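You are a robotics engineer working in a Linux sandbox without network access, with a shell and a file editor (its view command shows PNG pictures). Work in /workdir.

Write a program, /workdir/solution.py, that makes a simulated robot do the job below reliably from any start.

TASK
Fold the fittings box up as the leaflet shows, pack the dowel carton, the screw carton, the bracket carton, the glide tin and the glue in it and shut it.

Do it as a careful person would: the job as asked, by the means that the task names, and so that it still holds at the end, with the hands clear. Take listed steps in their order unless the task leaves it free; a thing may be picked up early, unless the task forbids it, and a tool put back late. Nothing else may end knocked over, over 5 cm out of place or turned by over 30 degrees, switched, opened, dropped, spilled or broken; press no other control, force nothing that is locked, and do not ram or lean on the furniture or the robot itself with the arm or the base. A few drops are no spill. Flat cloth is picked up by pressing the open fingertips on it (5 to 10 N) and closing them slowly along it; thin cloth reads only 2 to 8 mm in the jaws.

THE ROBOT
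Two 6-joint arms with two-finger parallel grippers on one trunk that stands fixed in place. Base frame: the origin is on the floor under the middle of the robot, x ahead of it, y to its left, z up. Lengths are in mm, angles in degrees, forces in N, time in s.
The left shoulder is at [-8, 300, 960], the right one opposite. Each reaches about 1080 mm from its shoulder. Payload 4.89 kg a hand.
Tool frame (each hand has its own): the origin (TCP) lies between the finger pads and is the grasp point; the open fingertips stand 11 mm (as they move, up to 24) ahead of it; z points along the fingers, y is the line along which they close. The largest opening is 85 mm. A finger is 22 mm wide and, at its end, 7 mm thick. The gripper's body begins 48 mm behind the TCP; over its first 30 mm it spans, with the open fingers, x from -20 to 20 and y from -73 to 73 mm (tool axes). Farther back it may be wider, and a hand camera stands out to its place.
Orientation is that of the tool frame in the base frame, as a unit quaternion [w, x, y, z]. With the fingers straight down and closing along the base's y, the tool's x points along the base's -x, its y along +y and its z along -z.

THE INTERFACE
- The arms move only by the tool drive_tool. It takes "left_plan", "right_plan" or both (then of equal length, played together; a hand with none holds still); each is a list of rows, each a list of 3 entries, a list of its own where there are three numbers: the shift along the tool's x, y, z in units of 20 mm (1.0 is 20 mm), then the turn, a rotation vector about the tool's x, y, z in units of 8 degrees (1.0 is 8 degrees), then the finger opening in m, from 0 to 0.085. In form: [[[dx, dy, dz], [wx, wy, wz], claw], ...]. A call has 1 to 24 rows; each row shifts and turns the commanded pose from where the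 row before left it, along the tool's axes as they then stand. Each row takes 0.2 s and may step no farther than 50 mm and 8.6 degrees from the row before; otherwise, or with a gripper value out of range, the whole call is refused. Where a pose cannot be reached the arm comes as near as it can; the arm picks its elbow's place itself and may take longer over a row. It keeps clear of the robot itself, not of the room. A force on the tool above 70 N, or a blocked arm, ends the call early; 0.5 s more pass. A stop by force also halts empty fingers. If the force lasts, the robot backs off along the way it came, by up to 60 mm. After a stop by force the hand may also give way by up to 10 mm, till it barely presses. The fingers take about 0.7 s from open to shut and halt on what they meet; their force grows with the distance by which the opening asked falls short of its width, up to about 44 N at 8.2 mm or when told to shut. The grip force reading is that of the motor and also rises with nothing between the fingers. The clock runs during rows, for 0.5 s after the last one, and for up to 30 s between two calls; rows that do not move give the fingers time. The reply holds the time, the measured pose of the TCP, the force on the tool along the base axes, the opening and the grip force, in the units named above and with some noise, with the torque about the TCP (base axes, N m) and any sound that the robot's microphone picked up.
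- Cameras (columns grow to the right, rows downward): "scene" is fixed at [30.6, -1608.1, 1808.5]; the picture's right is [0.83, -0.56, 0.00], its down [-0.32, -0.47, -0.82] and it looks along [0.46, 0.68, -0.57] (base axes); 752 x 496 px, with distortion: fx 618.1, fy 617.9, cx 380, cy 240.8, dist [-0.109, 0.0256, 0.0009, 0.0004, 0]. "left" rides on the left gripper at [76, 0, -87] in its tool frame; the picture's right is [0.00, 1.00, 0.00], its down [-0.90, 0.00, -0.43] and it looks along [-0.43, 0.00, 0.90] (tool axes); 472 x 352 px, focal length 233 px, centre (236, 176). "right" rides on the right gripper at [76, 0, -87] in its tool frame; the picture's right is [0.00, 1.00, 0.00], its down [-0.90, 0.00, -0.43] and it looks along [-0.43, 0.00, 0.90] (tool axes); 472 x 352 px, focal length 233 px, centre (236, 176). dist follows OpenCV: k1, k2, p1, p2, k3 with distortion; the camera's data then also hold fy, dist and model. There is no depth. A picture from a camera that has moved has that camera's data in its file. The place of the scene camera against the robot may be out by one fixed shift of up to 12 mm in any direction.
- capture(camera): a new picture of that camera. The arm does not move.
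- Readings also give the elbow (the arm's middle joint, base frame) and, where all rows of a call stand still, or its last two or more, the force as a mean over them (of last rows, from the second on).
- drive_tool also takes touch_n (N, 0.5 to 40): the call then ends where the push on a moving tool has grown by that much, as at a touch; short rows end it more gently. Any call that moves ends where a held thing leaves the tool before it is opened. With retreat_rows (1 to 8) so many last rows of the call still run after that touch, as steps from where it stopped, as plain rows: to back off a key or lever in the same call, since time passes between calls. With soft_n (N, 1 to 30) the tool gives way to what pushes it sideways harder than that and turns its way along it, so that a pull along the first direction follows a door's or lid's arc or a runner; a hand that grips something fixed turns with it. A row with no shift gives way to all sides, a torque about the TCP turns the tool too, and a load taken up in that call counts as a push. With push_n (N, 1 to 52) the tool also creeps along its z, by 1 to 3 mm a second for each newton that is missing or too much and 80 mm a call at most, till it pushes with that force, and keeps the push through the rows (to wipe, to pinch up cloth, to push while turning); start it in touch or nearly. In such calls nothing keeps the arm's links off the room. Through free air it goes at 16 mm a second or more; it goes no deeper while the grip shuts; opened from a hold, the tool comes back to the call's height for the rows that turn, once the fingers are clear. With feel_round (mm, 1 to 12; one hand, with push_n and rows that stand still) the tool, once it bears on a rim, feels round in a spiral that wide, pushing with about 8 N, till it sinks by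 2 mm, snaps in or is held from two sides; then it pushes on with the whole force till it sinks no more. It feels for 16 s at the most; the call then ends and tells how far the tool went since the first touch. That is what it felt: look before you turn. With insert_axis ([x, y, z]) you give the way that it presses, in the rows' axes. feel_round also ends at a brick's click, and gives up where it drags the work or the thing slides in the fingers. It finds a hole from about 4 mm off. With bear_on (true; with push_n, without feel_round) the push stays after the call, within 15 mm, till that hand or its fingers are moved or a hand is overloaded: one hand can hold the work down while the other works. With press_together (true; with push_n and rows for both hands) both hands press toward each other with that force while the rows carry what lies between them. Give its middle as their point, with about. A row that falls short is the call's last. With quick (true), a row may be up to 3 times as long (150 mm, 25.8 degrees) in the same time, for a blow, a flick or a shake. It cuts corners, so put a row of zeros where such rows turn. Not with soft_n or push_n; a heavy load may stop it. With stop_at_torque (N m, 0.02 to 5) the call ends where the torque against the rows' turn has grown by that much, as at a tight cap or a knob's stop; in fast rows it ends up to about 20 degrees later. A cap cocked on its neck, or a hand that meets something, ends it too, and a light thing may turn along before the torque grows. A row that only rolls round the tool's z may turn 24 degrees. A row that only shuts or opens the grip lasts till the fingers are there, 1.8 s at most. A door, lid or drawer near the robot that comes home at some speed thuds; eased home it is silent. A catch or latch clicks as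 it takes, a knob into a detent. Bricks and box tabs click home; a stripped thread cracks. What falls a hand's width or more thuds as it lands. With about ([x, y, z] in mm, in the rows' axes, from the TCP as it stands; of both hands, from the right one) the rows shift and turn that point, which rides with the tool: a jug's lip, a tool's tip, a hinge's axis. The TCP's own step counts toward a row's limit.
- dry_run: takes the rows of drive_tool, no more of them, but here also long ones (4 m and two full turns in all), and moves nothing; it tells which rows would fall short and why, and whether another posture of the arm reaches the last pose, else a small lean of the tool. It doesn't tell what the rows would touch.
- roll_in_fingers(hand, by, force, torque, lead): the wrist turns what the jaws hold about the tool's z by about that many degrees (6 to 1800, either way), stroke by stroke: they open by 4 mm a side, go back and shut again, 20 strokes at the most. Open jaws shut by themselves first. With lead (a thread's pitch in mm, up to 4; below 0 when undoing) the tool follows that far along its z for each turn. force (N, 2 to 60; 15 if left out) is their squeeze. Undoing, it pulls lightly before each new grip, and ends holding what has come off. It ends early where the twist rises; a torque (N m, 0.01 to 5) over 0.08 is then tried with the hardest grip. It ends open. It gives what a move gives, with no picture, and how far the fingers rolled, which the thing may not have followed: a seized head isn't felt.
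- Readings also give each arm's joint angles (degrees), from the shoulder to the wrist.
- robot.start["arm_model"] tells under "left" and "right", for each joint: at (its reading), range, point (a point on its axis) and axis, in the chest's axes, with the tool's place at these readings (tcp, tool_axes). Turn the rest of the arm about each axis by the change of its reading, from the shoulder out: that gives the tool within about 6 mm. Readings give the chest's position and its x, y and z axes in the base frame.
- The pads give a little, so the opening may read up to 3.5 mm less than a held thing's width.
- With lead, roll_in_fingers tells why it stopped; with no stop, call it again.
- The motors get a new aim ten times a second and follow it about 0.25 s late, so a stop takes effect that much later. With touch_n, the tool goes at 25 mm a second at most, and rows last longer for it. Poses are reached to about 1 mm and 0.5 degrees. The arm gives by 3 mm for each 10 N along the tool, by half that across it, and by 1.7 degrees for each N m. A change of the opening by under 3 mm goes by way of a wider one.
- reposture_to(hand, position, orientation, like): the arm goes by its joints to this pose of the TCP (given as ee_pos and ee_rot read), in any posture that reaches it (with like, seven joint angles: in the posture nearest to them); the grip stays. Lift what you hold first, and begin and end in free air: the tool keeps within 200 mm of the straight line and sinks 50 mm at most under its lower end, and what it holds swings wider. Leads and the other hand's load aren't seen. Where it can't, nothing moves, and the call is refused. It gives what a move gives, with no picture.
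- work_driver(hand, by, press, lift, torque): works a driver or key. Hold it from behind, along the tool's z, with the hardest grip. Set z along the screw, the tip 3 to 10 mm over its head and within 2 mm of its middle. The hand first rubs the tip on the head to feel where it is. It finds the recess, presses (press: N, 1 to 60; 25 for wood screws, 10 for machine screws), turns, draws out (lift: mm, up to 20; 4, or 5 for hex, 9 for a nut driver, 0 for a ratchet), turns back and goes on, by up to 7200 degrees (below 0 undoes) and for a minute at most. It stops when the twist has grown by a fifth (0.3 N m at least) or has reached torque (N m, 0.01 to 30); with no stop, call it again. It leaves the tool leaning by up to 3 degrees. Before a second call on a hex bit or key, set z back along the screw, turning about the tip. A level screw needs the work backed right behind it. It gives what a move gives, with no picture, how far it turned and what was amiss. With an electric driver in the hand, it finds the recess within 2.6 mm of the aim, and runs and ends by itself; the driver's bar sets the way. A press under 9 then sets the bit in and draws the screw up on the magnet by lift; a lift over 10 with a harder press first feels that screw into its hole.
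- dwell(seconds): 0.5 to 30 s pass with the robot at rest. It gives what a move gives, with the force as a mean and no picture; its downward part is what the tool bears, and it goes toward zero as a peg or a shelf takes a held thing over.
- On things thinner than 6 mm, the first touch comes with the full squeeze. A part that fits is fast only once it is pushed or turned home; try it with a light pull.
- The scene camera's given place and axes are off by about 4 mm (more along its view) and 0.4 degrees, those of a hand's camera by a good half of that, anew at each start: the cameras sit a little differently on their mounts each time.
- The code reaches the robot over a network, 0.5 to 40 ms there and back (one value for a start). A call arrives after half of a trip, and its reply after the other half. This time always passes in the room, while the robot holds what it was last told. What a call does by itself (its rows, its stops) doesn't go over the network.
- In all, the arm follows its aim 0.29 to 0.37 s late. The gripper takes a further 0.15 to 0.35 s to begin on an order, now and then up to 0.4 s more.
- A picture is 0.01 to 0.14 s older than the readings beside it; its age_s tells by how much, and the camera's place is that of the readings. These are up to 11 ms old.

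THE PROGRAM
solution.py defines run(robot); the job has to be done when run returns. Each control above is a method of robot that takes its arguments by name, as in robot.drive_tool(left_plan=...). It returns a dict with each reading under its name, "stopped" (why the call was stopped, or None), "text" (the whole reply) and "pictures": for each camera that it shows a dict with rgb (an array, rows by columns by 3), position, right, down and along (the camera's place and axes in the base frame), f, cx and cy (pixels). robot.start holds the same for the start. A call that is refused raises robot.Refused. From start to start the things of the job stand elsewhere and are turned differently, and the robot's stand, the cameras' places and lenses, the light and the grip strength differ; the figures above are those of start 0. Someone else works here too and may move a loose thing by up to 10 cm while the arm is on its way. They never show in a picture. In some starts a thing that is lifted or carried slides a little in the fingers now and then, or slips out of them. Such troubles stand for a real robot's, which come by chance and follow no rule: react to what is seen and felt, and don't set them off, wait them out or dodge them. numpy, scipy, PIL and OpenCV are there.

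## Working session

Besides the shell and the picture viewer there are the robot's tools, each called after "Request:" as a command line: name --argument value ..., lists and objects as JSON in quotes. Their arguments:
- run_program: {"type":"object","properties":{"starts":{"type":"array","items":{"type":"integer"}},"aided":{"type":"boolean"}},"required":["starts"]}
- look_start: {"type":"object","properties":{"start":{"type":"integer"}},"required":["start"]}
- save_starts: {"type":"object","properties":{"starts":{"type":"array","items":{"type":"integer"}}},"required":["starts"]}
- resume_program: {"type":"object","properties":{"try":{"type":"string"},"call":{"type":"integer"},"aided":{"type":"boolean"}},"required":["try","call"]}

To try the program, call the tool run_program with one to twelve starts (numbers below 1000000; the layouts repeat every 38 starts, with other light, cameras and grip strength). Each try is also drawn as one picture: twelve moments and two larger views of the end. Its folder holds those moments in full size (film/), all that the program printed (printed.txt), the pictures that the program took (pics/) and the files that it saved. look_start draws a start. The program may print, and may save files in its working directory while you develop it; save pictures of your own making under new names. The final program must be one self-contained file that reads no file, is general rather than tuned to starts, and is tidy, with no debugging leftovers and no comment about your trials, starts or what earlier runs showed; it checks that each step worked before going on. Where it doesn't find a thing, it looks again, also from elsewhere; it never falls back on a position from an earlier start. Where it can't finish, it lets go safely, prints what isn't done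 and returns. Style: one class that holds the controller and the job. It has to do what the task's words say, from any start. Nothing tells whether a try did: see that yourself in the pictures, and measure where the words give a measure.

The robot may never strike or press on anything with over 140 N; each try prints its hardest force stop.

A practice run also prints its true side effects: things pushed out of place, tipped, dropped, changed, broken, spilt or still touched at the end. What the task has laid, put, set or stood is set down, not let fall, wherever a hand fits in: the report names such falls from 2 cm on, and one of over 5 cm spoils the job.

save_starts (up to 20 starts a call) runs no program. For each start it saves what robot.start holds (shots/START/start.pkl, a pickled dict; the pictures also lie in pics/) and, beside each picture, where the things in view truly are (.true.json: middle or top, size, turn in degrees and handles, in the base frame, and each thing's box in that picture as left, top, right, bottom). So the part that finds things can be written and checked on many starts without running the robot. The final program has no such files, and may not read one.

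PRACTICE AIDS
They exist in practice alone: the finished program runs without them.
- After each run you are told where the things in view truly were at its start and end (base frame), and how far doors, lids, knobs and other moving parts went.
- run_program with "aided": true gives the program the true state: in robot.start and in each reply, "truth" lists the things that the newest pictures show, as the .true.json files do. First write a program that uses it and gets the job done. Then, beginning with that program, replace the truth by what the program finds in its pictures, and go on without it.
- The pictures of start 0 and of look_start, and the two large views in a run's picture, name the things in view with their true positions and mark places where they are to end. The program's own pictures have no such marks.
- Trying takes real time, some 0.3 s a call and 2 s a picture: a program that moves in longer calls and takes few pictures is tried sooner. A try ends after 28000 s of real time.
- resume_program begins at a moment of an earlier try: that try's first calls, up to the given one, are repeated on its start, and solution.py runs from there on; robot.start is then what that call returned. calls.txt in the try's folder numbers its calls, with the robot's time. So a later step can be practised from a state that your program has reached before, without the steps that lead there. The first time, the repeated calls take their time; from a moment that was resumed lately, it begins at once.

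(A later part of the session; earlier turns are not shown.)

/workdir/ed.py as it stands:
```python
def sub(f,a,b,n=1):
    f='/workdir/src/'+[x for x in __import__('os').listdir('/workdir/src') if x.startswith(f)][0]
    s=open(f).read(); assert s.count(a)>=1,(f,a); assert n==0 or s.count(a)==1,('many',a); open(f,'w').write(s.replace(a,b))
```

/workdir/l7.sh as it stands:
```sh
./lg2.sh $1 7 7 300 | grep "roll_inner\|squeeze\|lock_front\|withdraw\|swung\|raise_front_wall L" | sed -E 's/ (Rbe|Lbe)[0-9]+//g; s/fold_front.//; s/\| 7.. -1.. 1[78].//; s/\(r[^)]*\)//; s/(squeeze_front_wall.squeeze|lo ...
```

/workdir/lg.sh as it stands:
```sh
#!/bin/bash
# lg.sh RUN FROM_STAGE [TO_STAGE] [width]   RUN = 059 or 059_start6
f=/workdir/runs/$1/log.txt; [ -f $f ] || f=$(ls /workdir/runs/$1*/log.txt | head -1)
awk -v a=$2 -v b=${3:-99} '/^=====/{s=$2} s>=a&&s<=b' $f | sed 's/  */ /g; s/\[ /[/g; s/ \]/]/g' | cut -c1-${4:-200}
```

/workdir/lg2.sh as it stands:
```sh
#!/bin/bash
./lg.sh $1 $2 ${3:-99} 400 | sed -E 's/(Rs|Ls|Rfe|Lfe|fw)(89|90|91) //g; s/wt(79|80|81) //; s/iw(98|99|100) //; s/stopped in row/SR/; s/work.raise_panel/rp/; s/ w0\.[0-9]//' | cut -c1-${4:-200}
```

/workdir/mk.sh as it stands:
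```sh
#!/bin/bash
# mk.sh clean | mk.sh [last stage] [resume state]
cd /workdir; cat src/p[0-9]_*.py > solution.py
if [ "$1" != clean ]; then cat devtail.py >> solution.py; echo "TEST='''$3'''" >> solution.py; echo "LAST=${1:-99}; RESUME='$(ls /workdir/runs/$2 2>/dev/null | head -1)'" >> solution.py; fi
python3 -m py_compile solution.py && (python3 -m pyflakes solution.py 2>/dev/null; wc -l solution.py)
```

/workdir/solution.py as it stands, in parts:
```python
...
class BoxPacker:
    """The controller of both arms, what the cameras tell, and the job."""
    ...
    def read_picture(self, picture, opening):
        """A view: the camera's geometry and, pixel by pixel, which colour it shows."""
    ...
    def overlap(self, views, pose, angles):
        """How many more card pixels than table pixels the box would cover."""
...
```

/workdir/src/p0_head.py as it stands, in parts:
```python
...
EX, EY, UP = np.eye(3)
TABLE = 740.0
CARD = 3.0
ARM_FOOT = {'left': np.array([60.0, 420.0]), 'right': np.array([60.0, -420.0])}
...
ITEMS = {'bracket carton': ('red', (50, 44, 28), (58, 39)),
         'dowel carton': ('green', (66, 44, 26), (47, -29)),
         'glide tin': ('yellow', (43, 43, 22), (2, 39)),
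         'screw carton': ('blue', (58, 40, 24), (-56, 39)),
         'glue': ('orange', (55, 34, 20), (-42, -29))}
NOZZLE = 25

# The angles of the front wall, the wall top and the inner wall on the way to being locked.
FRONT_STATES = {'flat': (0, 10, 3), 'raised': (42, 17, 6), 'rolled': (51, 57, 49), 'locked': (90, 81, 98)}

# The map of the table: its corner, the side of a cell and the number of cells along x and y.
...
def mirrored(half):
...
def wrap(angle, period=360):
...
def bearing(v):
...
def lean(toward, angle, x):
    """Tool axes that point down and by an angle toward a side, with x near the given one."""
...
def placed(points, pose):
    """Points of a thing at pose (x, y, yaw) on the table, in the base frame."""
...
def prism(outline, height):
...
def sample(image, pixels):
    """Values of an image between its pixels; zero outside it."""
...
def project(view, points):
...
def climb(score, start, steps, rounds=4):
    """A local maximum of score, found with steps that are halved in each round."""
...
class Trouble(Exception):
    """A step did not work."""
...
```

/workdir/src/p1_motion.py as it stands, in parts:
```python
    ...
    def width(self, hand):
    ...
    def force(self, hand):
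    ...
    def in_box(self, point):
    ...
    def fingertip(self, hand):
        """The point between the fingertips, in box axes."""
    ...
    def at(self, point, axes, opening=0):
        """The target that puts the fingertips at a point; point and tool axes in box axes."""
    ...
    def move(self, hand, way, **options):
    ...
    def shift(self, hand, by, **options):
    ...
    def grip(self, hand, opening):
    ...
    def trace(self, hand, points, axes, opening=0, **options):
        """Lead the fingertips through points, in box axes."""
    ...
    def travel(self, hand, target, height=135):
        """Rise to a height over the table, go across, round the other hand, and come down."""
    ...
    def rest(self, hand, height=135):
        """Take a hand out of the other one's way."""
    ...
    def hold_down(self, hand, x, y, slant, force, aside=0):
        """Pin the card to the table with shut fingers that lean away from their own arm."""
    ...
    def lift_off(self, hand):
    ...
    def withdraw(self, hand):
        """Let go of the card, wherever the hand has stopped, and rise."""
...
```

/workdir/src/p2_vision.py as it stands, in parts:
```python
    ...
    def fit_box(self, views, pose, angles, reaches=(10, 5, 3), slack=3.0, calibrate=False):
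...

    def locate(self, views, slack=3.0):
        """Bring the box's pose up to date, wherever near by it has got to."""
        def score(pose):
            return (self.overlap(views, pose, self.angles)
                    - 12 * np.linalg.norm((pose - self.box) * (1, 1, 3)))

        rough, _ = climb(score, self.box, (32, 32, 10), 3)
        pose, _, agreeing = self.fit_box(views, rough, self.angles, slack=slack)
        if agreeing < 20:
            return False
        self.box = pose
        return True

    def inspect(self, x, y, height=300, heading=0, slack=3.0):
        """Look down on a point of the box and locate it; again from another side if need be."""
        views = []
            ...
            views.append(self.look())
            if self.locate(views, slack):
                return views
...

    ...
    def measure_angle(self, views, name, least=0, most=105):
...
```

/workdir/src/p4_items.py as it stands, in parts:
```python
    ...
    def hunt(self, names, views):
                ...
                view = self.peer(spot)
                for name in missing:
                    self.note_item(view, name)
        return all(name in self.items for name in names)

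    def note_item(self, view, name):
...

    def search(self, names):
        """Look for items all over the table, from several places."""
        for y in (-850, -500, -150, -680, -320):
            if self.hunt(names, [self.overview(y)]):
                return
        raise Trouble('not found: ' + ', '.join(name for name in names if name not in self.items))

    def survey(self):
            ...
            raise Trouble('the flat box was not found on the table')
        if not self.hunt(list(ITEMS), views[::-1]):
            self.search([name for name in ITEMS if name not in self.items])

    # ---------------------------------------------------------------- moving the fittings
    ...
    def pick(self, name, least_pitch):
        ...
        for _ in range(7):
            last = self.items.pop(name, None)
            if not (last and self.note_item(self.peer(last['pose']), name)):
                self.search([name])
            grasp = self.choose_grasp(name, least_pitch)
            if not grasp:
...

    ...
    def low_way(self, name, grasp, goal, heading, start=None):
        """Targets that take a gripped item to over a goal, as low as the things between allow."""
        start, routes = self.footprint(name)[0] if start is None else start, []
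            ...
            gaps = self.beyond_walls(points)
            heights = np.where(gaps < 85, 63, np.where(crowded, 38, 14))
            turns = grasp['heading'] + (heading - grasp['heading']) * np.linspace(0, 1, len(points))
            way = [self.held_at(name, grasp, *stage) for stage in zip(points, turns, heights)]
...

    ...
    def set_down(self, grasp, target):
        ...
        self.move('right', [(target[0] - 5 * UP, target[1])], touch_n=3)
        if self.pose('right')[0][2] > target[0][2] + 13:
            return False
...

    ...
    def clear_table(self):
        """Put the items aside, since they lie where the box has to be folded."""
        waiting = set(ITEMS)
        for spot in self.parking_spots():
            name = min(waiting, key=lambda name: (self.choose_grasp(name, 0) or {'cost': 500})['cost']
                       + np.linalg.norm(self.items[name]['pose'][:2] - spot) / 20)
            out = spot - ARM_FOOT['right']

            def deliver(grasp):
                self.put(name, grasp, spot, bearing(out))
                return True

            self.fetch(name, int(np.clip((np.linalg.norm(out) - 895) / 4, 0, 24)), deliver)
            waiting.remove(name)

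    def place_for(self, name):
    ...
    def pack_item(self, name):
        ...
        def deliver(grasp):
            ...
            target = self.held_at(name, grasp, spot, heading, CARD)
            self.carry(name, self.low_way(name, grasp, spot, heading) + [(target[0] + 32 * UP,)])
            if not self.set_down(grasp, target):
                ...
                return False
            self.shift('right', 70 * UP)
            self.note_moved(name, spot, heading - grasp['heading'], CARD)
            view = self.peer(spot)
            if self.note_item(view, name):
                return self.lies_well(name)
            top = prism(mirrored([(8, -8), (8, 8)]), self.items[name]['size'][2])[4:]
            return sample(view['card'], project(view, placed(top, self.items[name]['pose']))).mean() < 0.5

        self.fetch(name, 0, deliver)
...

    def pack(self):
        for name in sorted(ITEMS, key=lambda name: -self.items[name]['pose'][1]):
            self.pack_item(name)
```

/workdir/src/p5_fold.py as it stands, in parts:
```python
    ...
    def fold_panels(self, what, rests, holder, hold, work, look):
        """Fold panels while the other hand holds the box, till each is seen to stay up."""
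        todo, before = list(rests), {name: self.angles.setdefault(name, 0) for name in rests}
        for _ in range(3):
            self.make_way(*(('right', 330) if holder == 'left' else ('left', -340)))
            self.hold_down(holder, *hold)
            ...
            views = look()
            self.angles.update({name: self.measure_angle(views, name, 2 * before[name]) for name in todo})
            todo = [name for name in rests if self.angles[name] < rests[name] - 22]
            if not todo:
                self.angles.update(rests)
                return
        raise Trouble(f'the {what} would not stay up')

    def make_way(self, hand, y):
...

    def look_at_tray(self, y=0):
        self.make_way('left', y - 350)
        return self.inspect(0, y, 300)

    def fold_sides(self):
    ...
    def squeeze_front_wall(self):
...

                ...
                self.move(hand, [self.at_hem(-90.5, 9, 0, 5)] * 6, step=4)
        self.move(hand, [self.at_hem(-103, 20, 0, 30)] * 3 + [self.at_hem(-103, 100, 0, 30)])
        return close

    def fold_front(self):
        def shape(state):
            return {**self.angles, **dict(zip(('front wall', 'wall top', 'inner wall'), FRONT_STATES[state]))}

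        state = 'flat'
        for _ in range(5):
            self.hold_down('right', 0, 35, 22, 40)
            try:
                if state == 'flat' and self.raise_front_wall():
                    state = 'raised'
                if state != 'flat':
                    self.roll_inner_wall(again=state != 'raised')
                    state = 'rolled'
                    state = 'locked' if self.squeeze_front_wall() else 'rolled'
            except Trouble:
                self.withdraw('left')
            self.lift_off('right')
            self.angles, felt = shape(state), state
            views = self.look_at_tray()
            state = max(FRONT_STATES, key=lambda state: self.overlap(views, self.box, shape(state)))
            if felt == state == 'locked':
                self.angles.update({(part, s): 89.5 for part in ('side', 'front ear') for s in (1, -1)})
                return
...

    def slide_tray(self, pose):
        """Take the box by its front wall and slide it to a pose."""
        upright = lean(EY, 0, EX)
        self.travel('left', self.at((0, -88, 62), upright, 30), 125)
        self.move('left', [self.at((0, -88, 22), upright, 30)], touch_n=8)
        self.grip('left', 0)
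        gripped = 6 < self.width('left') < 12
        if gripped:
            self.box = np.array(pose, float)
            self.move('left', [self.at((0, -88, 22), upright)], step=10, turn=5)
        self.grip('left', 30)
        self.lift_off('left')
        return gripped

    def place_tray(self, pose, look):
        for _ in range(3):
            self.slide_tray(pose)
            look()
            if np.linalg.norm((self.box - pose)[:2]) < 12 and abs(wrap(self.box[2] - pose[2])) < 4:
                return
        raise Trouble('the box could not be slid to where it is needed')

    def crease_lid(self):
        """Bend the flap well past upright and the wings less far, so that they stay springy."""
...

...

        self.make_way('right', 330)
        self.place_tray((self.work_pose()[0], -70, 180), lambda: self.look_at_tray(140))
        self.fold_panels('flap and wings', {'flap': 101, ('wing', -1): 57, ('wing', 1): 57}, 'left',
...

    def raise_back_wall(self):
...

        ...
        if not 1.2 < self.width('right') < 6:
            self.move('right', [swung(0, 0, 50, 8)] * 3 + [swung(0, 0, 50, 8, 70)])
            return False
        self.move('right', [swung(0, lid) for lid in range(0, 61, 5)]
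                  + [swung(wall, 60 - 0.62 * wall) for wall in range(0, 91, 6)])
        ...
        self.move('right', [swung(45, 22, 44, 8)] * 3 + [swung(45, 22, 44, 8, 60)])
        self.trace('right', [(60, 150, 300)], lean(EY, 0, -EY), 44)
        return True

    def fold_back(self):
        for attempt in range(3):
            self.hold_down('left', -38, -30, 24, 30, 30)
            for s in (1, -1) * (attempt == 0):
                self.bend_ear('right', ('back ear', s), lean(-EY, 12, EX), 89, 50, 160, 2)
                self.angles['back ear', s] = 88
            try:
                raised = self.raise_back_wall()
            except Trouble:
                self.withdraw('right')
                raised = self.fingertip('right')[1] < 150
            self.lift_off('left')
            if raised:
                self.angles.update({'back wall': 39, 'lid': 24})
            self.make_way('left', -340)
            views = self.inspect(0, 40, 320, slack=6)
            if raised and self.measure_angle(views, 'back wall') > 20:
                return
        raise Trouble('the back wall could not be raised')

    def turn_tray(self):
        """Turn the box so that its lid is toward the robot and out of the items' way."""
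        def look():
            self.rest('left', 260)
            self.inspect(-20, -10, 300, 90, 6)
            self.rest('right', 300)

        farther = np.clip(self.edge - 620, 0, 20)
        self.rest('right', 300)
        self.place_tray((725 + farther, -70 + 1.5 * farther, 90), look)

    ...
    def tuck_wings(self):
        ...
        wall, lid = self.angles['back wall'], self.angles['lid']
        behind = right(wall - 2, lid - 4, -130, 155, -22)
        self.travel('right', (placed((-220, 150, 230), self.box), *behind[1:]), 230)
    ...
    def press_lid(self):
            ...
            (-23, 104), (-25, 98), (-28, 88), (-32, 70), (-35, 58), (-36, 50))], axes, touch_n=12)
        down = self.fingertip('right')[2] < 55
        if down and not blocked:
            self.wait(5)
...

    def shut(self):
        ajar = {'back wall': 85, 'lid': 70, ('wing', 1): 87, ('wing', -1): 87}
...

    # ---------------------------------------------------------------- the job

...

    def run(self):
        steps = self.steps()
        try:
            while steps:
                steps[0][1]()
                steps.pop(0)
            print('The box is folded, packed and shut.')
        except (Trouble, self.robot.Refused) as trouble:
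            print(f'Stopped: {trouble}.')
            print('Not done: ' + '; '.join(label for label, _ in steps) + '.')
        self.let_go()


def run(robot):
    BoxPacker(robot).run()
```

```bash
cd /workdir; for s in 2 6 29; do echo == $s; ./lg2.sh 063_start$s 12 12 220 | grep -v "LOOK" | sed -E 's/ (Rbe|Lbe|flap|wt|iw)[0-9]+//g; s/ [0-9]+s / /; s/shut.//' | cut -c1-150 | head -23; done; ./lg2.sh 063_start12 12 12 220 | grep fit_box | head -3;  ./lg2.sh 063_start25 12 12 220 | grep fit_box; cat runs/063_start29/stops.txt | grep -A3 "^---" | grep -i "force on" | cut -c1-200
```

```text
== 2
===== 12 the box call 454
455 inspect/go R[-29. -8.8 277.5] F[-0.4 0.6 1.] | 743 -42 90 lid20 Rw58 Lw60 
 = fit_box n=106 front wall:87 wall top:78
 = locate True [740.8 -43.2 90.] err[-2.2 -1.2 -0.]
457 tuck_wings/go R[-216.9 143.6 222.6] F[0.1 -0.1 0.1] w85.5 | 743 -42 90 bw37 lid20 Rw58 Lw60 
458 tuck_wings R[-90.4 227.1 138.8] F[-0.9 -0.8 -1.6] w85.5 | 743 -42 90 bw37 lid20 Rw58 Lw60 
459 tuck_wings/go L[195.9 15.4 160.2] F[-0.5 -0.3 0.8] | 743 -42 90 bw37 lid20 Rw58 Lw60 
460 tuck_wings R[-89.7 59.6 174.2] F[0.2 0.2 -0.1] w85.5 | 743 -42 90 bw72 lid35 Rw58 Lw60 
461 tuck_wings L[105.7 20.8 161.6] F[6.2 0.2 0.1] R[-57.7 36.2 167.1] F[-5.3 -0.2 0.9] w85.5 | 744 -43 90 bw77 lid38 Rw87 Lw90 
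462 tuck_wings L[105.1 -37.1 76.7] F[4.1 -0.6 -0.3] R[-58.4 -35.3 94.5] F[-4.4 1. 2.6] w85.5 | 742 -46 94 lid69 Rw89 Lw91 
463 tuck_wings L[136.3 -36.2 76.2] F[-0.2 0.7 -0.3] R[-70.7 -35.2 93.] F[0.3 0.4 0.1] w85.5 | 742 -46 94 lid69 Rw88 Lw88 
464 tuck_wings R[-71.1 -20.1 129.9] F[0.2 0. 0.] w85.5 | 742 -46 94 lid69 Rw88 Lw88 
465 tuck_wings L[215.1 -32.7 121.] F[-0.3 1.1 -0.1] | 742 -46 94 lid69 Rw88 Lw88 
466 rest/go L[275. 173.6 265.1] F[0.1 0.3 0.] | 742 -46 94 lid69 Lw88 
467 inspect/go R[-31. 0.1 256.1] F[0.4 -1.1 -0.4] | 742 -46 94 bw89 lid69 Rw88 Lw88 
 = fit_box n=106 back wall:88
 = locate True [742.2 -45.2 93.7] err[0.2 0.8 -0.3]
 = measure_angle back wall 90.0
 = measure_angle lid 12.0
469 inspect/go R[-29.7 -10.1 275.9] F[-0.1 -0.6 -0.3] | 742 -46 94 lid69 Rw88 Lw88 
 = fit_box n=100 ('side', 1):87
 = locate True [740.8 -45.5 93.6] err[-1.2 0.5 -0.4]
471 tuck_wings/go R[-215.9 144. 222.3] F[0.3 0.2 0.4] w85.5 | 742 -46 94 bw89 lid69 Rw88 Lw88 
== 6
===== 12 the box call 456
457 inspect/go R[-32.1 -10.2 276.1] F[-0.2 -0. 0.2] | 726 -70 90 lid20 Rw60 Lw59 
 = fit_box n=125 wall top:78
 = locate True [724.5 -70.6 89.9] err[-1.5 -0.6 -0.1]
459 tuck_wings/go R[-215.2 142. 220.] F[0.3 0.1 -0.3] w85.2 | 726 -70 90 bw36 lid20 Rw60 Lw59 
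460 tuck_wings R[-88. 226. 135.7] F[0.1 -0.3 0.4] w85.2 | 726 -70 90 bw36 lid20 Rw60 Lw59 
461 tuck_wings/go L[196.6 17. 159.7] F[-0.6 0.2 -0.2] | 726 -70 90 bw36 lid20 Rw60 Lw59 
462 tuck_wings R[-87.6 59.4 172.1] F[1.1 -0.3 -0.5] w85.2 | 726 -70 90 bw71 lid37 Rw60 Lw59 
463 tuck_wings L[106.3 17.7 162.7] F[5.5 0. -0.1] R[-57.5 35.1 167.3] F[-4.9 -0.3 1.1] w86.9 | 727 -70 90 bw77 lid39 Rw90 Lw88 
464 tuck_wings L[105. -35.7 75.9] F[5.2 -0.1 0.] R[-57. -37.6 93.2] F[-3.6 0.3 0.7] w85.1 | 725 -72 95 lid72 Rw95 Lw91 
465 tuck_wings L[136.6 -36.5 77.1] F[0.4 0.3 0.5] R[-67.2 -37.1 93.3] F[0.5 -0.9 0.5] w85.1 | 726 -73 95 lid72 Rw88 Lw88 
466 tuck_wings R[-67.6 -20.4 129.2] F[1.3 -0.3 -0.7] w85.1 | 726 -73 95 lid72 Rw88 Lw88 
467 tuck_wings L[216.4 -35.3 120.6] F[0.3 0. 0.5] | 726 -73 95 lid72 Lw88 
468 rest/go L[299.5 152. 267.6] F[0.6 -1. 0.1] | 726 -73 95 lid72 Lw88 
469 inspect/go R[-28. -1.1 256.9] F[0.2 -0.3 0.2] | 726 -73 95 bw87 lid72 Rw88 Lw88 
 = fit_box n=162 
 = locate True [725.3 -73.3 94.8] err[-0.7 -0.3 -0.2]
 = measure_angle back wall 87.0
 = measure_angle lid 81.0
 = measure_angle ('wing', 1) 87.0
 = measure_angle ('wing', -1) 84.0
471 press_lid/go R[-1.5 -21.1 123.8] F[-0.2 0.2 0.4] | 726 -73 95 lid72 Rw88 Lw88 
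472 press_lid R[-0.3 -34.6 51.7] F[0. 1.5 3.4] | 726 -73 95 lid91 Rw88 Lw88 
== 29
===== 12 the box call 479
480 inspect/go R[-29.8 -9.1 276.2] F[-0.7 0.6 -0.4] | 744 -41 90 lid22 Rw58 Lw59 
 = fit_box n=111 front wall:87 wall top:78
 = locate True [741.4 -42.4 89.8] err[-2.6 -1.4 -0.2]
482 tuck_wings/go R[-215.9 141.9 221.1] F[0.6 -0.5 -0.2] w84.5 | 744 -41 90 bw37 lid22 Rw58 Lw59 
483 tuck_wings R[-91.9 227.8 138.] F[0.1 -0.6 0.7] w84.5 | 744 -41 90 bw37 lid22 Rw58 Lw59 
484 tuck_wings/go L[196.6 16.4 160.2] F[0.1 0.6 0.2] | 744 -41 90 bw37 lid22 Rw58 Lw59 
485 tuck_wings R[-90.3 59.4 174.6] F[-0.7 -0.2 0.7] w84.9 | 744 -41 90 bw70 lid37 Rw58 Lw59 
486 tuck_wings L[105.5 19.4 162.] F[5.5 -1.3 -0.2] R[-59.2 37.4 167.1] F[-5.1 0.8 0.4] w85.6 | 745 -43 89 bw75 lid40 Rw88 Lw87 
487 tuck_wings L[105.5 -36.4 75.6] F[4. -0.9 0.3] R[-59.3 -34.3 93.3] F[-3.4 0.5 1.4] w85.4 | 745 -45 93 lid73 Rw88 Lw89 
488 tuck_wings L[137. -36.5 75.7] F[-0.6 -0.2 0.9] R[-71.1 -35. 93.] F[1. 0. 1.3] w84.5 | 745 -45 93 lid73 Rw88 Lw88 
489 tuck_wings R[-70.8 -19.6 128.8] F[-0.3 -0.2 0.4] w84.5 | 745 -45 93 lid73 Rw88 Lw88 
490 tuck_wings L[215. -35.4 121.1] F[0.3 -0.2 -0.2] | 745 -45 93 lid73 Rw88 Lw88 
491 rest/go L[271.1 171.7 266.2] F[0.4 0.1 0.4] | 745 -45 93 lid73 Lw88 
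492 inspect/go R[-31.5 0.6 256.6] F[-0. 1.1 -0.3] | 745 -45 93 bw86 lid73 Rw88 Lw88 
 = fit_box n=117 
 = locate True [744.6 -45.8 92.8] err[-0.4 -0.8 -0.2]
 = measure_angle back wall 87.0
 = measure_angle lid 78.0
 = measure_angle ('wing', 1) 87.0
 = measure_angle ('wing', -1) 84.0
494 press_lid/go R[0.7 -21. 124.5] F[-0.2 0. 0.4] | 745 -45 93 lid73 Rw88 Lw88 
495 press_lid R[-0.6 -36. 51.7] F[0.5 0.7 2.9] | 745 -45 93 lid91 Rw88 Lw88 
 = fit_box n=118 
 = fit_box n=33 
 = fit_box n=154 front wall:80 ('wing', -1):64 back wall:37
 = fit_box n=103 front wall:87
 = fit_box n=31 
 = fit_box n=72 
```

```bash
cd /workdir; ./lg2.sh 063_start29 7 7 220 | grep -v "LOOK\|hold_down" | sed -E 's/ (Rbe|Lbe|Rs|Ls|Rfe|Lfe)[0-9]+//g; s/ [0-9]+s / /; s/fold_front.//; s/\| 7.. -1.. 1[78].//' | cut -c1-140 | head -34; for s in 34 25; do ./lg2.sh 063_start$s 8 8 220 | grep "measure_angle\|withdraw\|locate" | cut -c1-100; done
```

```text
===== 7 raise and lock the front wall call 209
215 raise_front_wall/go L[1.1 -175.1 43.2] F[0.2 0.2 -0.5] w60.1 (r[3 -2 40]z6.1)  
216 skim/go L[-0.9 -174.4 10.2] F[-0.2 -0.2 -0.1] w60.1 (r[2 -2 40]z6.1)  
217 skim/go L[0.2 -173.8 7.7] F[-0.3 -0.4 0.4] w60.1 (r[1 -3 39]z6.1)  
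218 raise_front_wall/skim L[0.1 -173.7 4.2] F[-0.4 0.7 2.] w60.3 (r[3 -2 39]z6.1)  TOUCH
219 raise_front_wall/skim L[0.1 -173.8 4.2] F[0.7 0.5 2.2] w60.3 (r[2 -2 39]z6.1)  
220 raise_front_wall L[0.4 -165.7 3.6] F[0.5 -3. 1.2] w60.8 (r[2 -2 39]z6.1)  TOUCH
221 raise_front_wall L[0.2 -164.7 3.6] F[0.5 -9.2 2.3] w61.9 (r[1 -2 39]z6.1)  
222 raise_front_wall L[-0.3 -145.7 44.5] F[3.5 -9.4 5.1] w61.9 (r[1 0 38]z6.1)  wt34 iw16 
223 raise_front_wall L[-0.1 -174.2 6.3] F[1.2 0.2 0.2] w60.1 (r[2 -1 39]z6.0)  wt12 iw3 
224 raise_front_wall L[-1.4 -141.1 36.8] F[-0.5 -6.2 2.7] w61.0 (r[1 -1 39]z6.0)  fw4 wt36 iw16 
225 raise_front_wall L[-0.1 -154.1 35.4] F[-2.1 6.1 -0.1] w3.0 (r[3 0 39]z6.0)  fw12 wt34 iw16 
226 raise_front_wall L[0.3 -87.8 80.1] F[-1. -4.4 -10.4] w2.8 (r[2 -1 40]z6.3)  wt9 
227 raise_front_wall L[0.4 -126.1 113.] F[-0. -0.4 0.1] w29.7 (r[2 -1 40]z6.0)  fw42 wt16 iw5 
228 roll_inner_wall/go L[-0.4 -195.1 60.8] F[-0.2 0.5 -0.4] (r[3 -2 40]z6.0)  fw42 wt16 iw5 
229 roll_inner_wall L[-0.3 -81.2 64.6] F[-0.6 -6. 3.2] (r[1 -2 39]z6.0)  fw94 wt33 iw10 
230 roll_inner_wall L[-0.4 -77.5 49.8] F[-0.7 1.4 16.7] (r[1 -3 39]z6.0)  wt98 iw9 
231 roll_inner_wall L[0.4 -77.1 50.2] F[0.5 -0.7 4.2] w42.7 (r[2 -2 41]z6.0)  fw82 wt92 iw10 
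232 squeeze_front_wall/squeeze L[-0. -74.1 42.9] F[1.2 -0.3 2.3] w39.8 (r[2 -3 40]z6.0)  wt96 iw11 SR 4 (left hand): the held thing left the
233 squeeze_front_wall/squeeze L[-0.1 -74. 41.3] F[1.9 -0.1 3.8] w39.8 (r[2 -2 39]z6.0)  wt97 iw12 
234 squeeze_front_wall/squeeze L[-0.2 -74.6 32.3] F[-1.1 3.6 2.8] w51.7 (r[1 -2 39]z6.0)  wt97 iw21 
235 squeeze_front_wall/squeeze L[0.1 -75.6 24.5] F[-0.5 2.7 -0.1] w35.0 (r[2 -2 40]z6.0)  wt97 iw38 SR 3 (left hand): the held thing left th
236 squeeze_front_wall/squeeze L[0. -76.2 24.] F[0.4 4. 3.2] w34.4 (r[2 -2 40]z6.0)  wt98 iw39 
237 squeeze_front_wall/squeeze L[0.3 -77.3 14.] F[-0. 2. 4.6] w33.7 (r[1 -1 39]z6.0)  wt98 iw49 
238 squeeze_front_wall/squeeze L[0.4 -77.4 3.2] F[-0.5 5.3 -3.9] w32.3 (r[2 -1 39]z6.0)  wt97 iw56 
239 squeeze_front_wall/squeeze L[0.2 -79.7 3.3] F[-1. 8.4 0.7] w26.4 (r[2 -2 40]z6.0)  wt97 iw62 
240 squeeze_front_wall/squeeze L[0.5 -82.2 4.1] F[3. -4.7 2.5] w21.4 (r[2 -2 39]z6.0)  wt82 iw84 SR 3 (left hand): the held thing left the t
241 squeeze_front_wall/squeeze L[0.6 -82.3 4.] F[2.7 -1.2 0.3] w21.4 (r[1 -2 38]z6.0)  wt82 iw84 
242 squeeze_front_wall/squeeze L[-0.5 -87. 5.7] F[4.1 -7.6 -0.1] w10.1 (r[1 2 39]z5.9)  SR 3 (left hand): the held thing left the tool; the 
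243 squeeze_front_wall/squeeze L[-0.5 -87. 5.7] F[2.1 -7.9 0.3] w10.3 (r[1 1 39]z5.9)  
244 squeeze_front_wall/squeeze L[-0.2 -87.4 5.8] F[-0.9 -5.5 -3.] w9.0 (r[0 2 39]z5.9)  wt82 
245 squeeze_front_wall L[-1.1 -86.5 12.7] F[-0.7 0.3 -0.5] w30.1  wt82 iw97 SR 4 (right hand): the force on the tool passed its limit 
246 withdraw L[0.6 -86.6 15.3] F[-0.2 -0.5 -0.7] w44.5  wt82 iw97 
247 withdraw/lift_off L[0.2 -85.7 126.2] F[0.4 -0.2 0.2] w44.5  wt82 iw97 
 = locate True [743.5 -67.3 180.1] err[-0.5 0.7 0.1]
332 709s withdraw/lift_off (l[1 -1 44]z6.2) R[145.3 267.1 210.2] F[0.1 0.6 0.1] | 745 -68 180 Rbe80 
 = locate True [743.3 -67.2 180.1] err[-0.7 -0.2 0.1]
 = locate True [744. -67.1 180.1] err[0. -0.1 0.1]
 = measure_angle flap 102.0
 = measure_angle ('wing', -1) 57.0
 = measure_angle ('wing', 1) 6.0
 = locate True [743.6 -66.7 180.2] err[-0.4 0.3 0.2]
 = locate True [744.1 -67.2 180.3] err[0.1 -0.2 0.3]
 = measure_angle ('wing', 1) 60.0
 = locate True [759.1 -70.9 179.7] err[0.1 0.1 -0.3]
 = locate True [755.5 -68.9 180.] err[-0.5 -0.9 -0.]
 = locate True [756.2 -67.9 180.] err[0.2 0.1 -0.]
 = measure_angle flap 102.0
 = measure_angle ('wing', -1) 57.0
 = measure_angle ('wing', 1) 57.0
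```

```bash
cd /workdir; cat ta.py | head -30; cat > tl.py <<'E'
import sys,pickle,numpy as np,glob
import solution as S
np.set_printoptions(precision=1,suppress=True)
class R: start={h+k:v for h in('left','right') for k,v in(('_ee_pos',[0,0,0]),('_ee_rot',[1,0,0,0]),('_grip_width',0))}
def load(p):
    b=S.BoxPacker(R); b.edge,b.table_gap,b.leaflet_gap=p['maps']; b.box=p['box']; b.angles=dict(p['angles']); b.mount_error=p['err']; b.table_colour=p['tc']
    return b,b.read_picture(p['pic'],p['claw'])
if __name__=='__main__':
  for run in sys.argv[1:]:
    out=[]
    for p in pickle.load(open(f'runs/{run}/pics.pkl','rb')):
        if p['who'][-1]!='inspect' or 'fittings box' not in p['truth']: continue
        b,v=load(p); t=p['truth']['fittings box']; true=np.r_[t['centre'][:2],t['yaw']]
        o=b.overlap([v],true,b.angles); tot=np.maximum(v['votes'],0).sum()
        out.append(f"{p['n']}{p['who'][0][:2]}:{o/tot:.2f}")
    print(run,' '.join(out))
E
python3 tl.py 063_start{2,12,25,6,29,34,17}
```

```text
from ov import *
NM={'right side':('side',1),'left side':('side',-1),'right front ear':('front ear',1),'left front ear':('front ear',-1),'right back ear':('back ear',1),'left back ear':('back ear',-1),'front wall':'front wall','back wall':'back wall','lid':'lid','lid flap':'flap','right lid wing':('wing',1),'left lid wing':('wing',-1)}
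for run in sys.argv[1:]:
  P=load(run)
  for i,p in enumerate(P):
    if not p['angles'] or 'inspect' not in p['who']: continue
    b,v=view_of(P,p); b.locate([v]); o=''
    for k,n in NM.items():
        if not b.angles.get(n): continue
        t=p['truth'].get('fittings box '+k)
        if t:
            lo=-40 if 'ear' in k else 0
            m=b.measure_angle([v],n,lo); e=b.angles[n]; b.angles[n]=lo; m2=b.measure_angle([v],n,lo); b.angles[n]=e
            if abs(m-t['now'])>12 or abs(m2-t['now'])>12: o+=f" | {k} true {t['now']:.0f} -> {m:.0f}/{m2:.0f}"
    print(run,p['n'],o)
063_start2 102br:0.99 113br:0.99 125br:1.00 135br:1.00 192lo:0.99 211lo:0.99 230lo:1.00 273lo:0.99 283lo:1.00 343lo:1.00 345fo:0.94 371fo:0.95 381pl:1.00 456sh:0.96 468sh:1.00 470sh:1.00 482sh:1.00 488sh:1.00
063_start12 78br:0.97 89br:0.99 103br:0.97 112br:0.97 164lo:0.97 183lo:0.96 202lo:0.96 245lo:0.96 255lo:0.97 312lo:0.97 314fo:0.92 340fo:0.90 350pl:1.00 427sh:0.97 439sh:0.43 441sh:0.95 454sh:0.33 456sh:0.74
063_start25 80br:0.98 90br:0.98 100br:0.98 114br:0.97 175lo:0.99 194lo:0.98 213lo:0.99 257lo:0.97 267lo:0.98 336lo:0.98 338fo:0.94 364fo:0.93 374pl:1.00 470sh:0.96 483sh:0.47 489sh:0.93
063_start6 72br:0.95 82br:0.95 94br:0.97 106br:0.99 118br:0.97 128br:0.98 196lo:0.96 215lo:0.96 234lo:0.97 277lo:0.95 287lo:0.98 345lo:0.97 347fo:0.90 373fo:0.92 383pl:1.00 458sh:0.97 470sh:0.99 476sh:1.00
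063_start29 86br:0.99 100br:1.00 111br:1.00 121br:0.99 172lo:0.99 191lo:0.98 209lo:0.99 251lo:0.91 277lo:0.97 287lo:1.00 346lo:1.00 348fo:0.94 373fo:0.96 383pl:1.00 481sh:0.96 493sh:1.00 499sh:1.00
063_start34 75br:0.99 85br:0.99 97br:0.99 111br:0.98 122br:0.98 175lo:0.96 194lo:0.95 213lo:0.97 264lo:0.95 274lo:0.98 336lo:0.98 338fo:0.92 366lo:0.97 368fo:0.93 394fo:0.96 404pl:1.00 490sh:0.68 502sh:0.34 508sh:0.20 510sh:0.10
063_start17 87br:0.99 99br:0.99 111br:0.97 121br:0.97 173lo:0.97 192lo:0.95 211lo:0.97 253lo:0.94 263lo:0.96 323lo:0.96 325fo:0.90 351fo:0.96 361pl:1.00 438sh:0.92 450sh:0.14
```

```bash
cd /workdir; cat > /tmp/e.py <<'E'
from ed import sub
# ---- locate with shapes and wide search
sub('p2','''    def locate(self, views, slack=3.0):
        """Bring the box's pose up to date, wherever near by it has got to."""
        def score(pose):
            return (self.overlap(views, pose, self.angles)
                    - 12 * np.linalg.norm((pose - self.box) * (1, 1, 3)))

        rough, _ = climb(score, self.box, (32, 32, 10), 3)
        pose, _, agreeing = self.fit_box(views, rough, self.angles, slack=slack)
        if agreeing < 20:
            return False
        self.box = pose
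        return True

    def inspect(self, x, y, height=300, heading=0, slack=3.0):
''','''    def locate(self, views, slack=3.0, shapes=({},)):
        """Bring the box's pose up to date, and its angles, if it may have one of several shapes."""
        def fit(start, angles):
            pose, top = climb(lambda pose: self.overlap(views, pose, angles)
                              - 12 * np.linalg.norm((pose - start) * (1, 1, 3)), start, (32, 32, 10), 3)
            return top, pose, angles

        shapes = [{**self.angles, **shape} for shape in shapes]
        fits = [fit(self.box, angles) for angles in shapes]
        card = sum(np.maximum(view['votes'], 0).sum() for view in views)
        if max(top for top, _, _ in fits) < 0.85 * card:
            starts = self.box + (np.indices((7, 7, 3)).reshape(3, -1).T - (3, 3, 1)) * (55, 55, 22)
            for angles in shapes:
                ranked = sorted(starts, key=lambda start: -self.overlap(views, start, angles))
                fits += [fit(start, angles) for start in ranked[:3]]
        top, rough, angles = max(fits, key=lambda fit: fit[0])
        pose, _, agreeing = self.fit_box(views, rough, angles, slack=slack)
        if agreeing < 20 or top < 0.5 * card:
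            return False
        self.angles = angles
        self.note_box(pose)
        return True

    def note_box(self, pose):
        """Take note of a new pose of the box; what lies in it goes along."""
        for item in self.items.values():
            if item['floor']:
                spot = placed(self.in_box(np.r_[item['pose'][:2], TABLE]), pose)
                item['pose'] = np.r_[spot[:2], item['pose'][2] + pose[2] - self.box[2]]
        self.box = np.array(pose, float)

    def inspect(self, x, y, height=300, heading=0, slack=3.0, shapes=({},)):
''')
sub('p2','if self.locate(views, slack):','if self.locate(views, slack, shapes):')
# ---- carrying
sub('p4','''            heights = np.where(gaps < 85, 63, np.where(crowded, 38, 14))
''','''            heights = SAG + np.where(gaps < 85, 56, np.where(crowded, 30, 6))
''')
sub('p4','''"""Targets that take a gripped item to over a goal, as low as the things between allow."""''','''"""Targets that take a gripped item to over a goal, low but clear of the things between."""''')
sub('p4','target[0][2] + 13:','target[0][2] + SAG:')
sub('p4','[(target[0] + 32 * UP,)]','[(target[0] + (SAG + 12) * UP,)]')
sub('p0','''NOZZLE = 25
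''','''NOZZLE = 25
# How far a carried item can slide down in the fingers before it leaves them.
SAG = 22
''')
sub('p4','''            self.shift('right', 70 * UP)
            self.note_moved(name, spot, heading - grasp['heading'], CARD)
            view = self.peer(spot)
            if self.note_item(view, name):
                return self.lies_well(name)
            top = prism(mirrored([(8, -8), (8, 8)]), self.items[name]['size'][2])[4:]
            return sample(view['card'], project(view, placed(top, self.items[name]['pose']))).mean() < 0.5
''','''            self.shift('right', 70 * UP)
            self.inspect(-20, -10, 300, 90)
            self.note_moved(name, spot, heading - grasp['heading'], CARD * self.in_tray(spot))
            view = self.peer(spot)
            top = placed(prism(mirrored([(8, -8), (8, 8)]), 22)[4:], self.items[name]['pose'])
            there = self.note_item(view, name) or sample(view['card'], project(view, top)).mean() < 0.5
            return there and self.lies_well(name)
''')
sub('p4','''    def pack(self):
        for name in sorted(ITEMS, key=lambda name: -self.items[name]['pose'][1]):
            self.pack_item(name)
''','''    def pack(self):
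        self.find_missing()
        for name in sorted(ITEMS, key=lambda name: -self.items[name]['pose'][1]):
            if not self.lies_well(name):
                self.pack_item(name)
                self.turn_tray()
''')
sub('p4','''        if not self.hunt(list(ITEMS), views[::-1]):
            self.search([name for name in ITEMS if name not in self.items])
''','''        self.hunt(list(ITEMS), views[::-1])
        self.find_missing()
''')
sub('p4','''    def search(self, names):
        """Look for items all over the table, from several places."""
        for y in (-850, -500, -150, -680, -320):
            if self.hunt(names, [self.overview(y)]):
                return
        raise Trouble('not found: ' + ', '.join(name for name in names if name not in self.items))
''','''    def find_missing(self):
        """Look all over the table, from several places, for items whose place isn't known."""
        for y in (-850, -500, -150, -680, -320, None):
            missing = [name for name in ITEMS if name not in self.items]
            if not missing:
                return
            if y is None:
                raise Trouble('not found: ' + ', '.join(missing))
            self.hunt(missing, [self.overview(y)])
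''')
sub('p4','''                for name in missing:
                    self.note_item(view, name)
        return all(name in self.items for name in names)
''','''                for name in missing:
                    self.note_item(view, name)
''')
sub('p4','''            last = self.items.pop(name, None)
            if not (last and self.note_item(self.peer(last['pose']), name)):
                self.search([name])
''','''            self.note_item(self.peer(self.items.pop(name)['pose']), name)
            self.find_missing()
''')
sub('p4','''        waiting = set(ITEMS)
        for spot in self.parking_spots():
            name = min(waiting, key=lambda name: (self.choose_grasp(name, 0) or {'cost': 500})['cost']
                       + np.linalg.norm(self.items[name]['pose'][:2] - spot) / 20)
            out = spot - ARM_FOOT['right']

            def deliver(grasp):
                self.put(name, grasp, spot, bearing(out))
                return True

            self.fetch(name, int(np.clip((np.linalg.norm(out) - 895) / 4, 0, 24)), deliver)
            waiting.remove(name)
''','''        def distance(name):
            return np.linalg.norm(self.footprint(name)[0] - spot)

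        def effort(name):
            return (self.choose_grasp(name, 0) or {'cost': 500})['cost'] + distance(name) / 20

        def deliver(grasp):
            self.put(name, grasp, spot, bearing(out))
            return True

        self.find_missing()
        waiting = list(ITEMS)
        for spot in self.parking_spots():
            name, out = min(waiting, key=distance), spot - ARM_FOOT['right']
            if distance(name) > 20:
                name = name if distance(name) < 75 else min(waiting, key=effort)
                self.fetch(name, int(np.clip((np.linalg.norm(out) - 895) / 4, 0, 24)), deliver)
            waiting.remove(name)
''')
# ---- front wall
sub('p5','''        self.move(hand, [self.at_hem(-103, 20, 0, 30)] * 3 + [self.at_hem(-103, 100, 0, 30)])
''','''        self.grip(hand, 30)
        self.move(hand, [self.at_hem(-103, z, 0, 30) for z in (30, 100)])
''')
sub('p5','''        def shape(state):
            return {**self.angles, **dict(zip(('front wall', 'wall top', 'inner wall'), FRONT_STATES[state]))}

        state = 'flat'
        for _ in range(5):
            self.hold_down('right', 0, 35, 22, 40)
''','''        for _ in range(5):
            state = self.state_among(FRONT_STATES)
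            self.hold_down('right', 0, 35, 22, 40)
''')
sub('p5','''            self.angles, felt = shape(state), state
            views = self.look_at_tray()
            state = max(FRONT_STATES, key=lambda state: self.overlap(views, self.box, shape(state)))
            if felt == state == 'locked':
''','''            self.look_at_tray(shapes=FRONT_STATES.values())
            if state == self.state_among(FRONT_STATES) == 'locked':
''')
sub('p5','''                    self.roll_inner_wall(again=state != 'raised')
                    state = 'rolled'
                    state = 'locked' if self.squeeze_front_wall() else 'rolled'
            except Trouble:
''','''                    self.roll_inner_wall(again=state != 'raised')
                    state = 'locked' if self.squeeze_front_wall() else 'rolled'
            except Trouble:
                state = None
''')
sub('p5','''    def look_at_tray(self, y=0):
        self.make_way('left', y - 350)
        return self.inspect(0, y, 300)
''','''    def look_at_tray(self, y=0, **options):
        self.make_way('left', y - 350)
        return self.inspect(0, y, 300, **options)

    def state_among(self, states):
        """The name of the shape that the box was last seen in."""
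        return min(states, key=lambda state: sum(abs(angle - self.angles.get(name, 0))
                                                 for name, angle in states[state].items()))
''')
sub('p0','''# The angles of the front wall, the wall top and the inner wall on the way to being locked.
FRONT_STATES = {'flat': (0, 10, 3), 'raised': (42, 17, 6), 'rolled': (51, 57, 49), 'locked': (90, 81, 98)}
''','''# The angles of the creases while the front wall is being locked and while the lid is being shut.
FRONT_STATES = {'flat': {'front wall': 0, 'wall top': 10, 'inner wall': 3},
                'raised': {'front wall': 42, 'wall top': 17, 'inner wall': 6},
                'rolled': {'front wall': 51, 'wall top': 57, 'inner wall': 49},
                'locked': {'front wall': 90, 'wall top': 81, 'inner wall': 98}}
LID_STATES = {'open': {'back wall': 37, 'lid': 21, ('wing', 1): 58, ('wing', -1): 58},
              'tucked': {'back wall': 88, 'lid': 70, ('wing', 1): 88, ('wing', -1): 88}}
''')
# ---- tray
sub('p5','''        upright = lean(EY, 0, EX)
        self.travel('left', self.at((0, -88, 62), upright, 30), 125)
''','''        upright = lean(EY, 0, EX)
        self.rest('right', 300)
        self.travel('left', self.at((0, -88, 62), upright, 30), 125)
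''')
sub('p5','''        gripped = 6 < self.width('left') < 12
        if gripped:
            self.box = np.array(pose, float)
''','''        if 6 < self.width('left') < 12:
            self.note_box(pose)
''')
sub('p5','''        self.lift_off('left')
        return gripped

    def place_tray(self, pose, look):
        for _ in range(3):
            self.slide_tray(pose)
            look()
            if np.linalg.norm((self.box - pose)[:2]) < 12 and abs(wrap(self.box[2] - pose[2])) < 4:
                return
        raise Trouble('the box could not be slid to where it is needed')
''','''        self.lift_off('left')

    def place_tray(self, pose, look):
        """Slide the box to a pose, unless it is seen to be there."""
        for tries_left in (3, 2, 1, 0):
            if np.linalg.norm((self.box - pose)[:2]) < 15 and abs(wrap(self.box[2] - pose[2])) < 5:
                return
            if not tries_left:
                raise Trouble('the box could not be slid to where it is needed')
            self.slide_tray(pose)
            look()
''')
sub('p5','''        self.make_way('right', 330)
        self.place_tray((self.work''','''        self.place_tray((self.work''')
sub('p5','''            self.inspect(-20, -10, 300, 90, 6)
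            self.rest('right', 300)

        farther = np.clip(self.edge - 620, 0, 20)
        self.rest('right', 300)
''','''            self.inspect(-20, -10, 300, 90, 6)

        farther = np.clip(self.edge - 620, 0, 20)
''')
sub('p5',"self.angles.update({'back wall': 39, 'lid': 24})","self.angles.update(LID_STATES['open'])")
# ---- shut
sub('p5',"behind = right(wall - 2, lid - 4, -130, 155, -22)","behind = right(wall - 5, lid - 7, -130, 155, -22)")
sub('p5','''        down = self.fingertip('right')[2] < 55
''','''        down = self.fingertip('right')[2] < 55 and self.force('right')[2] > 0.8
''')
s=open('src/p5_fold.py').read()
a=s.index("    def shut(self):"); b=s.index("    # ---------------------------------------------------------------- the job")
s=s[:a]+'''    def lid_is_tucked(self):
        views = self.inspect(-20, -10, 300, 90, 6, LID_STATES.values())
        return (self.state_among(LID_STATES) == 'tucked'
                and all(self.measure_angle(views, ('wing', s), 40) > 69 for s in (1, -1)))

    def shut(self):
        for tries_left in (3, 2, 1, 0):
            if self.lid_is_tucked():
                break
            if not tries_left:
                raise Trouble('the wings would not go into the box')
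            self.turn_tray()
            self.angles.update(LID_STATES['open'])
            self.tuck_wings()
        for _ in range(3):
            down = self.press_lid()
            self.angles.update({'back wall': 90, 'lid': 90 if down else 70})
            views = self.inspect(-130, 60, 160, 90)
            if down and self.measure_angle(views, 'lid', 60) > 83:
                return
        raise Trouble('the lid would not stay shut')

'''+s[b:]
a=s.index("    def run(self):"); b=s.index("def run(robot)")
s=s[:a]+'''    def run(self):
        """Take the steps in order. After a mishap, let go, look at the box and take the step again."""
        steps, mishaps = self.steps(), 0
        while steps and mishaps < 4:
            try:
                if mishaps and self.angles:
                    self.inspect(0, 0, 320, self.box[2] - 180)
                while steps:
                    steps[0][1]()
                    steps.pop(0)
            except (Trouble, self.robot.Refused) as trouble:
                print(f'Could not {steps[0][0]}: {trouble}.')
                mishaps += 1
            self.let_go()
        print('Not done: ' + '; '.join(label for label, _ in steps) + '.' if steps
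              else 'The box is folded, packed and shut.')


'''+s[b:]
open('src/p5_fold.py','w').write(s)
E
python3 /tmp/e.py; grep -n "search(" src/*.py; ./mk.sh 99
```

```text
src/p1_motion.py:71:                done = int(re.search(r'row (\d+)', stopped).group(1)) - 1
1802 solution.py
```

```bash
cd /workdir; cat > /tmp/e.py <<'E'
from ed import sub
sub('p5','''        todo, before = list(rests), {name: self.angles.setdefault(name, 0) for name in rests}
        for _ in range(3):
            self.make_way''','''        least = {name: min(0, 2 * self.angles.setdefault(name, 0)) for name in rests}
        for tries_left in (3, 2, 1, 0):
            todo = [name for name in rests if self.angles[name] < rests[name] - 22]
            if not todo:
                self.angles.update(rests)
                return
            if not tries_left:
                raise Trouble(f'the {what} would not stay up')
            self.make_way''')
sub('p5','''            self.angles.update({name: self.measure_angle(views, name, 2 * before[name]) for name in todo})
            todo = [name for name in rests if self.angles[name] < rests[name] - 22]
            if not todo:
                self.angles.update(rests)
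                return
        raise Trouble(f'the {what} would not stay up')
''','''            self.angles.update({name: self.measure_angle(views, name, least[name]) for name in todo})
''')
s=open('src/p5_fold.py').read()
a=s.index("    def fold_back(self):"); b=s.index("    def turn_tray(self):")
s=s[:a]+'''    def fold_back(self):
        for _ in range(3):
            self.hold_down('left', -38, -30, 24, 30, 30)
            for s in (1, -1):
                if self.angles['back ear', s] < 80:
                    self.bend_ear('right', ('back ear', s), lean(-EY, 12, EX), 89, 50, 160, 2)
                    self.angles['back ear', s] = 88
            try:
                self.raise_back_wall()
            except Trouble:
                self.withdraw('right')
            self.lift_off('left')
            self.make_way('left', -340)
            views = self.inspect(0, 40, 320, 0, 6, ({'back wall': 0, 'lid': 0}, LID_STATES['open']))
            if self.angles['back wall'] and self.measure_angle(views, 'back wall') > 23:
                return
        raise Trouble('the back wall could not be raised')

'''+s[b:]
open('src/p5_fold.py','w').write(s)
sub('p5','''            self.move('right', [swung(0, 0, 50, 8)] * 3 + [swung(0, 0, 50, 8, 70)])
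            return False
''','''            raise Trouble('the wing is not between the fingers')
''')
sub('p5','''        self.trace('right', [(60, 150, 300)], lean(EY, 0, -EY), 44)
        return True
''','''        self.trace('right', [(60, 150, 300)], lean(EY, 0, -EY), 44)
''')
sub('p5','self.box[2] - 180)','180 - self.box[2])')
E
python3 /tmp/e.py; ./mk.sh 99; cat > tl2.py <<'E'
from tl import *
import time
for run,ns in (('063_start12',(427,439,441,454,456)),('063_start25',(483,489)),('063_start34',(490,502)),('063_start2',(456,468,470,482)),('063_start6',(470,)),('063_start17',(438,450))):
    for p in pickle.load(open(f'runs/{run}/pics.pkl','rb')):
        if p['n'] not in ns: continue
        b,v=load(p); t=p['truth']['fittings box']; t0=time.time()
        r=b.locate([v],6,S.LID_STATES.values())
        print(run,p['n'],r,b.box-np.r_[t['centre'][:2],t['yaw']],b.state_among(S.LID_STATES),[b.measure_angle([v],('wing',s),40) for s in (1,-1)],'%.1fs'%(time.time()-t0))
for run in ('063_start2','063_start29','063_start34'):
    for p in pickle.load(open(f'runs/{run}/pics.pkl','rb')):
        if p['who'][0]=='fold_back':
            b,v=load(p); r=b.locate([v],6,({'back wall': 0, 'lid': 0}, S.LID_STATES['open'])); print(run,p['n'],r,b.angles['back wall'],b.measure_angle([v],'back wall'))
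        elif p['who'][0]=='look_at_tray' and 'front wall' in p['angles'] and 'flap' not in p['angles']:
            b,v=load(p); r=b.locate([v],3,S.FRONT_STATES.values()); print(run,p['n'],r,b.state_among(S.FRONT_STATES))
E
python3 tl2.py
```

```text
1799 solution.py
063_start12 427 True [-0.9 -1.7 -0.1] open [np.float64(58.0), np.float64(58.0)] 0.4s
063_start12 439 True [-2.1 -0.1 -0.6] open [np.float64(58.0), np.float64(64.0)] 1.8s
063_start12 441 True [-2.1  0.1 -0.6] open [np.float64(58.0), np.float64(64.0)] 1.5s
063_start12 454 True [-1.9 -0.8 -0.7] open [np.float64(58.0), np.float64(67.0)] 2.9s
063_start12 456 True [-0.5 -1.2 -0.7] open [np.float64(58.0), np.float64(73.0)] 3.5s
063_start25 483 True [-2.4 -0.4 -0.7] open [np.float64(58.0), np.float64(61.0)] 1.2s
063_start25 489 True [ 1.2 -0.  -0.6] open [np.float64(58.0), np.float64(49.0)] 3.2s
063_start34 490 False [  36.2 -192.7   -0.1] open [np.float64(58.0), np.float64(58.0)] 3.4s
063_start34 502 True [19.9  0.7 -0.5] open [np.float64(58.0), np.float64(61.0)] 3.4s
063_start2 456 True [-2.2 -1.2 -0. ] open [np.float64(58.0), np.float64(61.0)] 0.4s
063_start2 468 True [-3.2  0.6 -0.3] open [np.float64(58.0), np.float64(58.0)] 0.4s
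063_start2 470 True [-1.5  0.5 -0.3] tucked [np.float64(88.0), np.float64(88.0)] 0.4s
063_start2 482 True [-4.2  0.  -0.2] open [np.float64(58.0), np.float64(58.0)] 0.5s
063_start6 470 True [-2.5 -0.4 -0.2] tucked [np.float64(88.0), np.float64(85.0)] 0.5s
063_start17 438 True [ 1.5 -0.5  0.5] open [np.float64(58.0), np.float64(55.0)] 1.9s
063_start17 450 True [-146.3  -82.1  -74.2] tucked [np.float64(88.0), np.float64(43.0)] 2.3s
063_start2 273 True locked
063_start2 283 True locked
063_start2 371 True 37 36.0
063_start29 251 True locked
063_start29 277 True locked
063_start29 287 True locked
063_start29 373 True 37 39.0
063_start34 264 True locked
063_start34 274 True locked
063_start34 394 True 37 39.0
```

```bash
cd /workdir; cat > /tmp/m.py <<'E'
import pickle,cv2,numpy as np,sys
ims=[]
for a in sys.argv[1:]:
    run,n=a.split(':')
    for p in pickle.load(open(f'/workdir/runs/{run}/pics.pkl','rb')):
        if p['n']==int(n): ims.append(p['pic']['rgb'][...,::-1])
while len(ims)%3: ims.append(ims[0]*0)
cv2.imwrite('/workdir/v/a.png',np.vstack([np.hstack(ims[i:i+3]) for i in range(0,len(ims),3)]))
E
cp /tmp/m.py pm.py; python3 pm.py 063_start2:456 063_start2:468 063_start2:488 063_start6:458 063_start6:470 063_start6:476
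```

```text
(no output)
```

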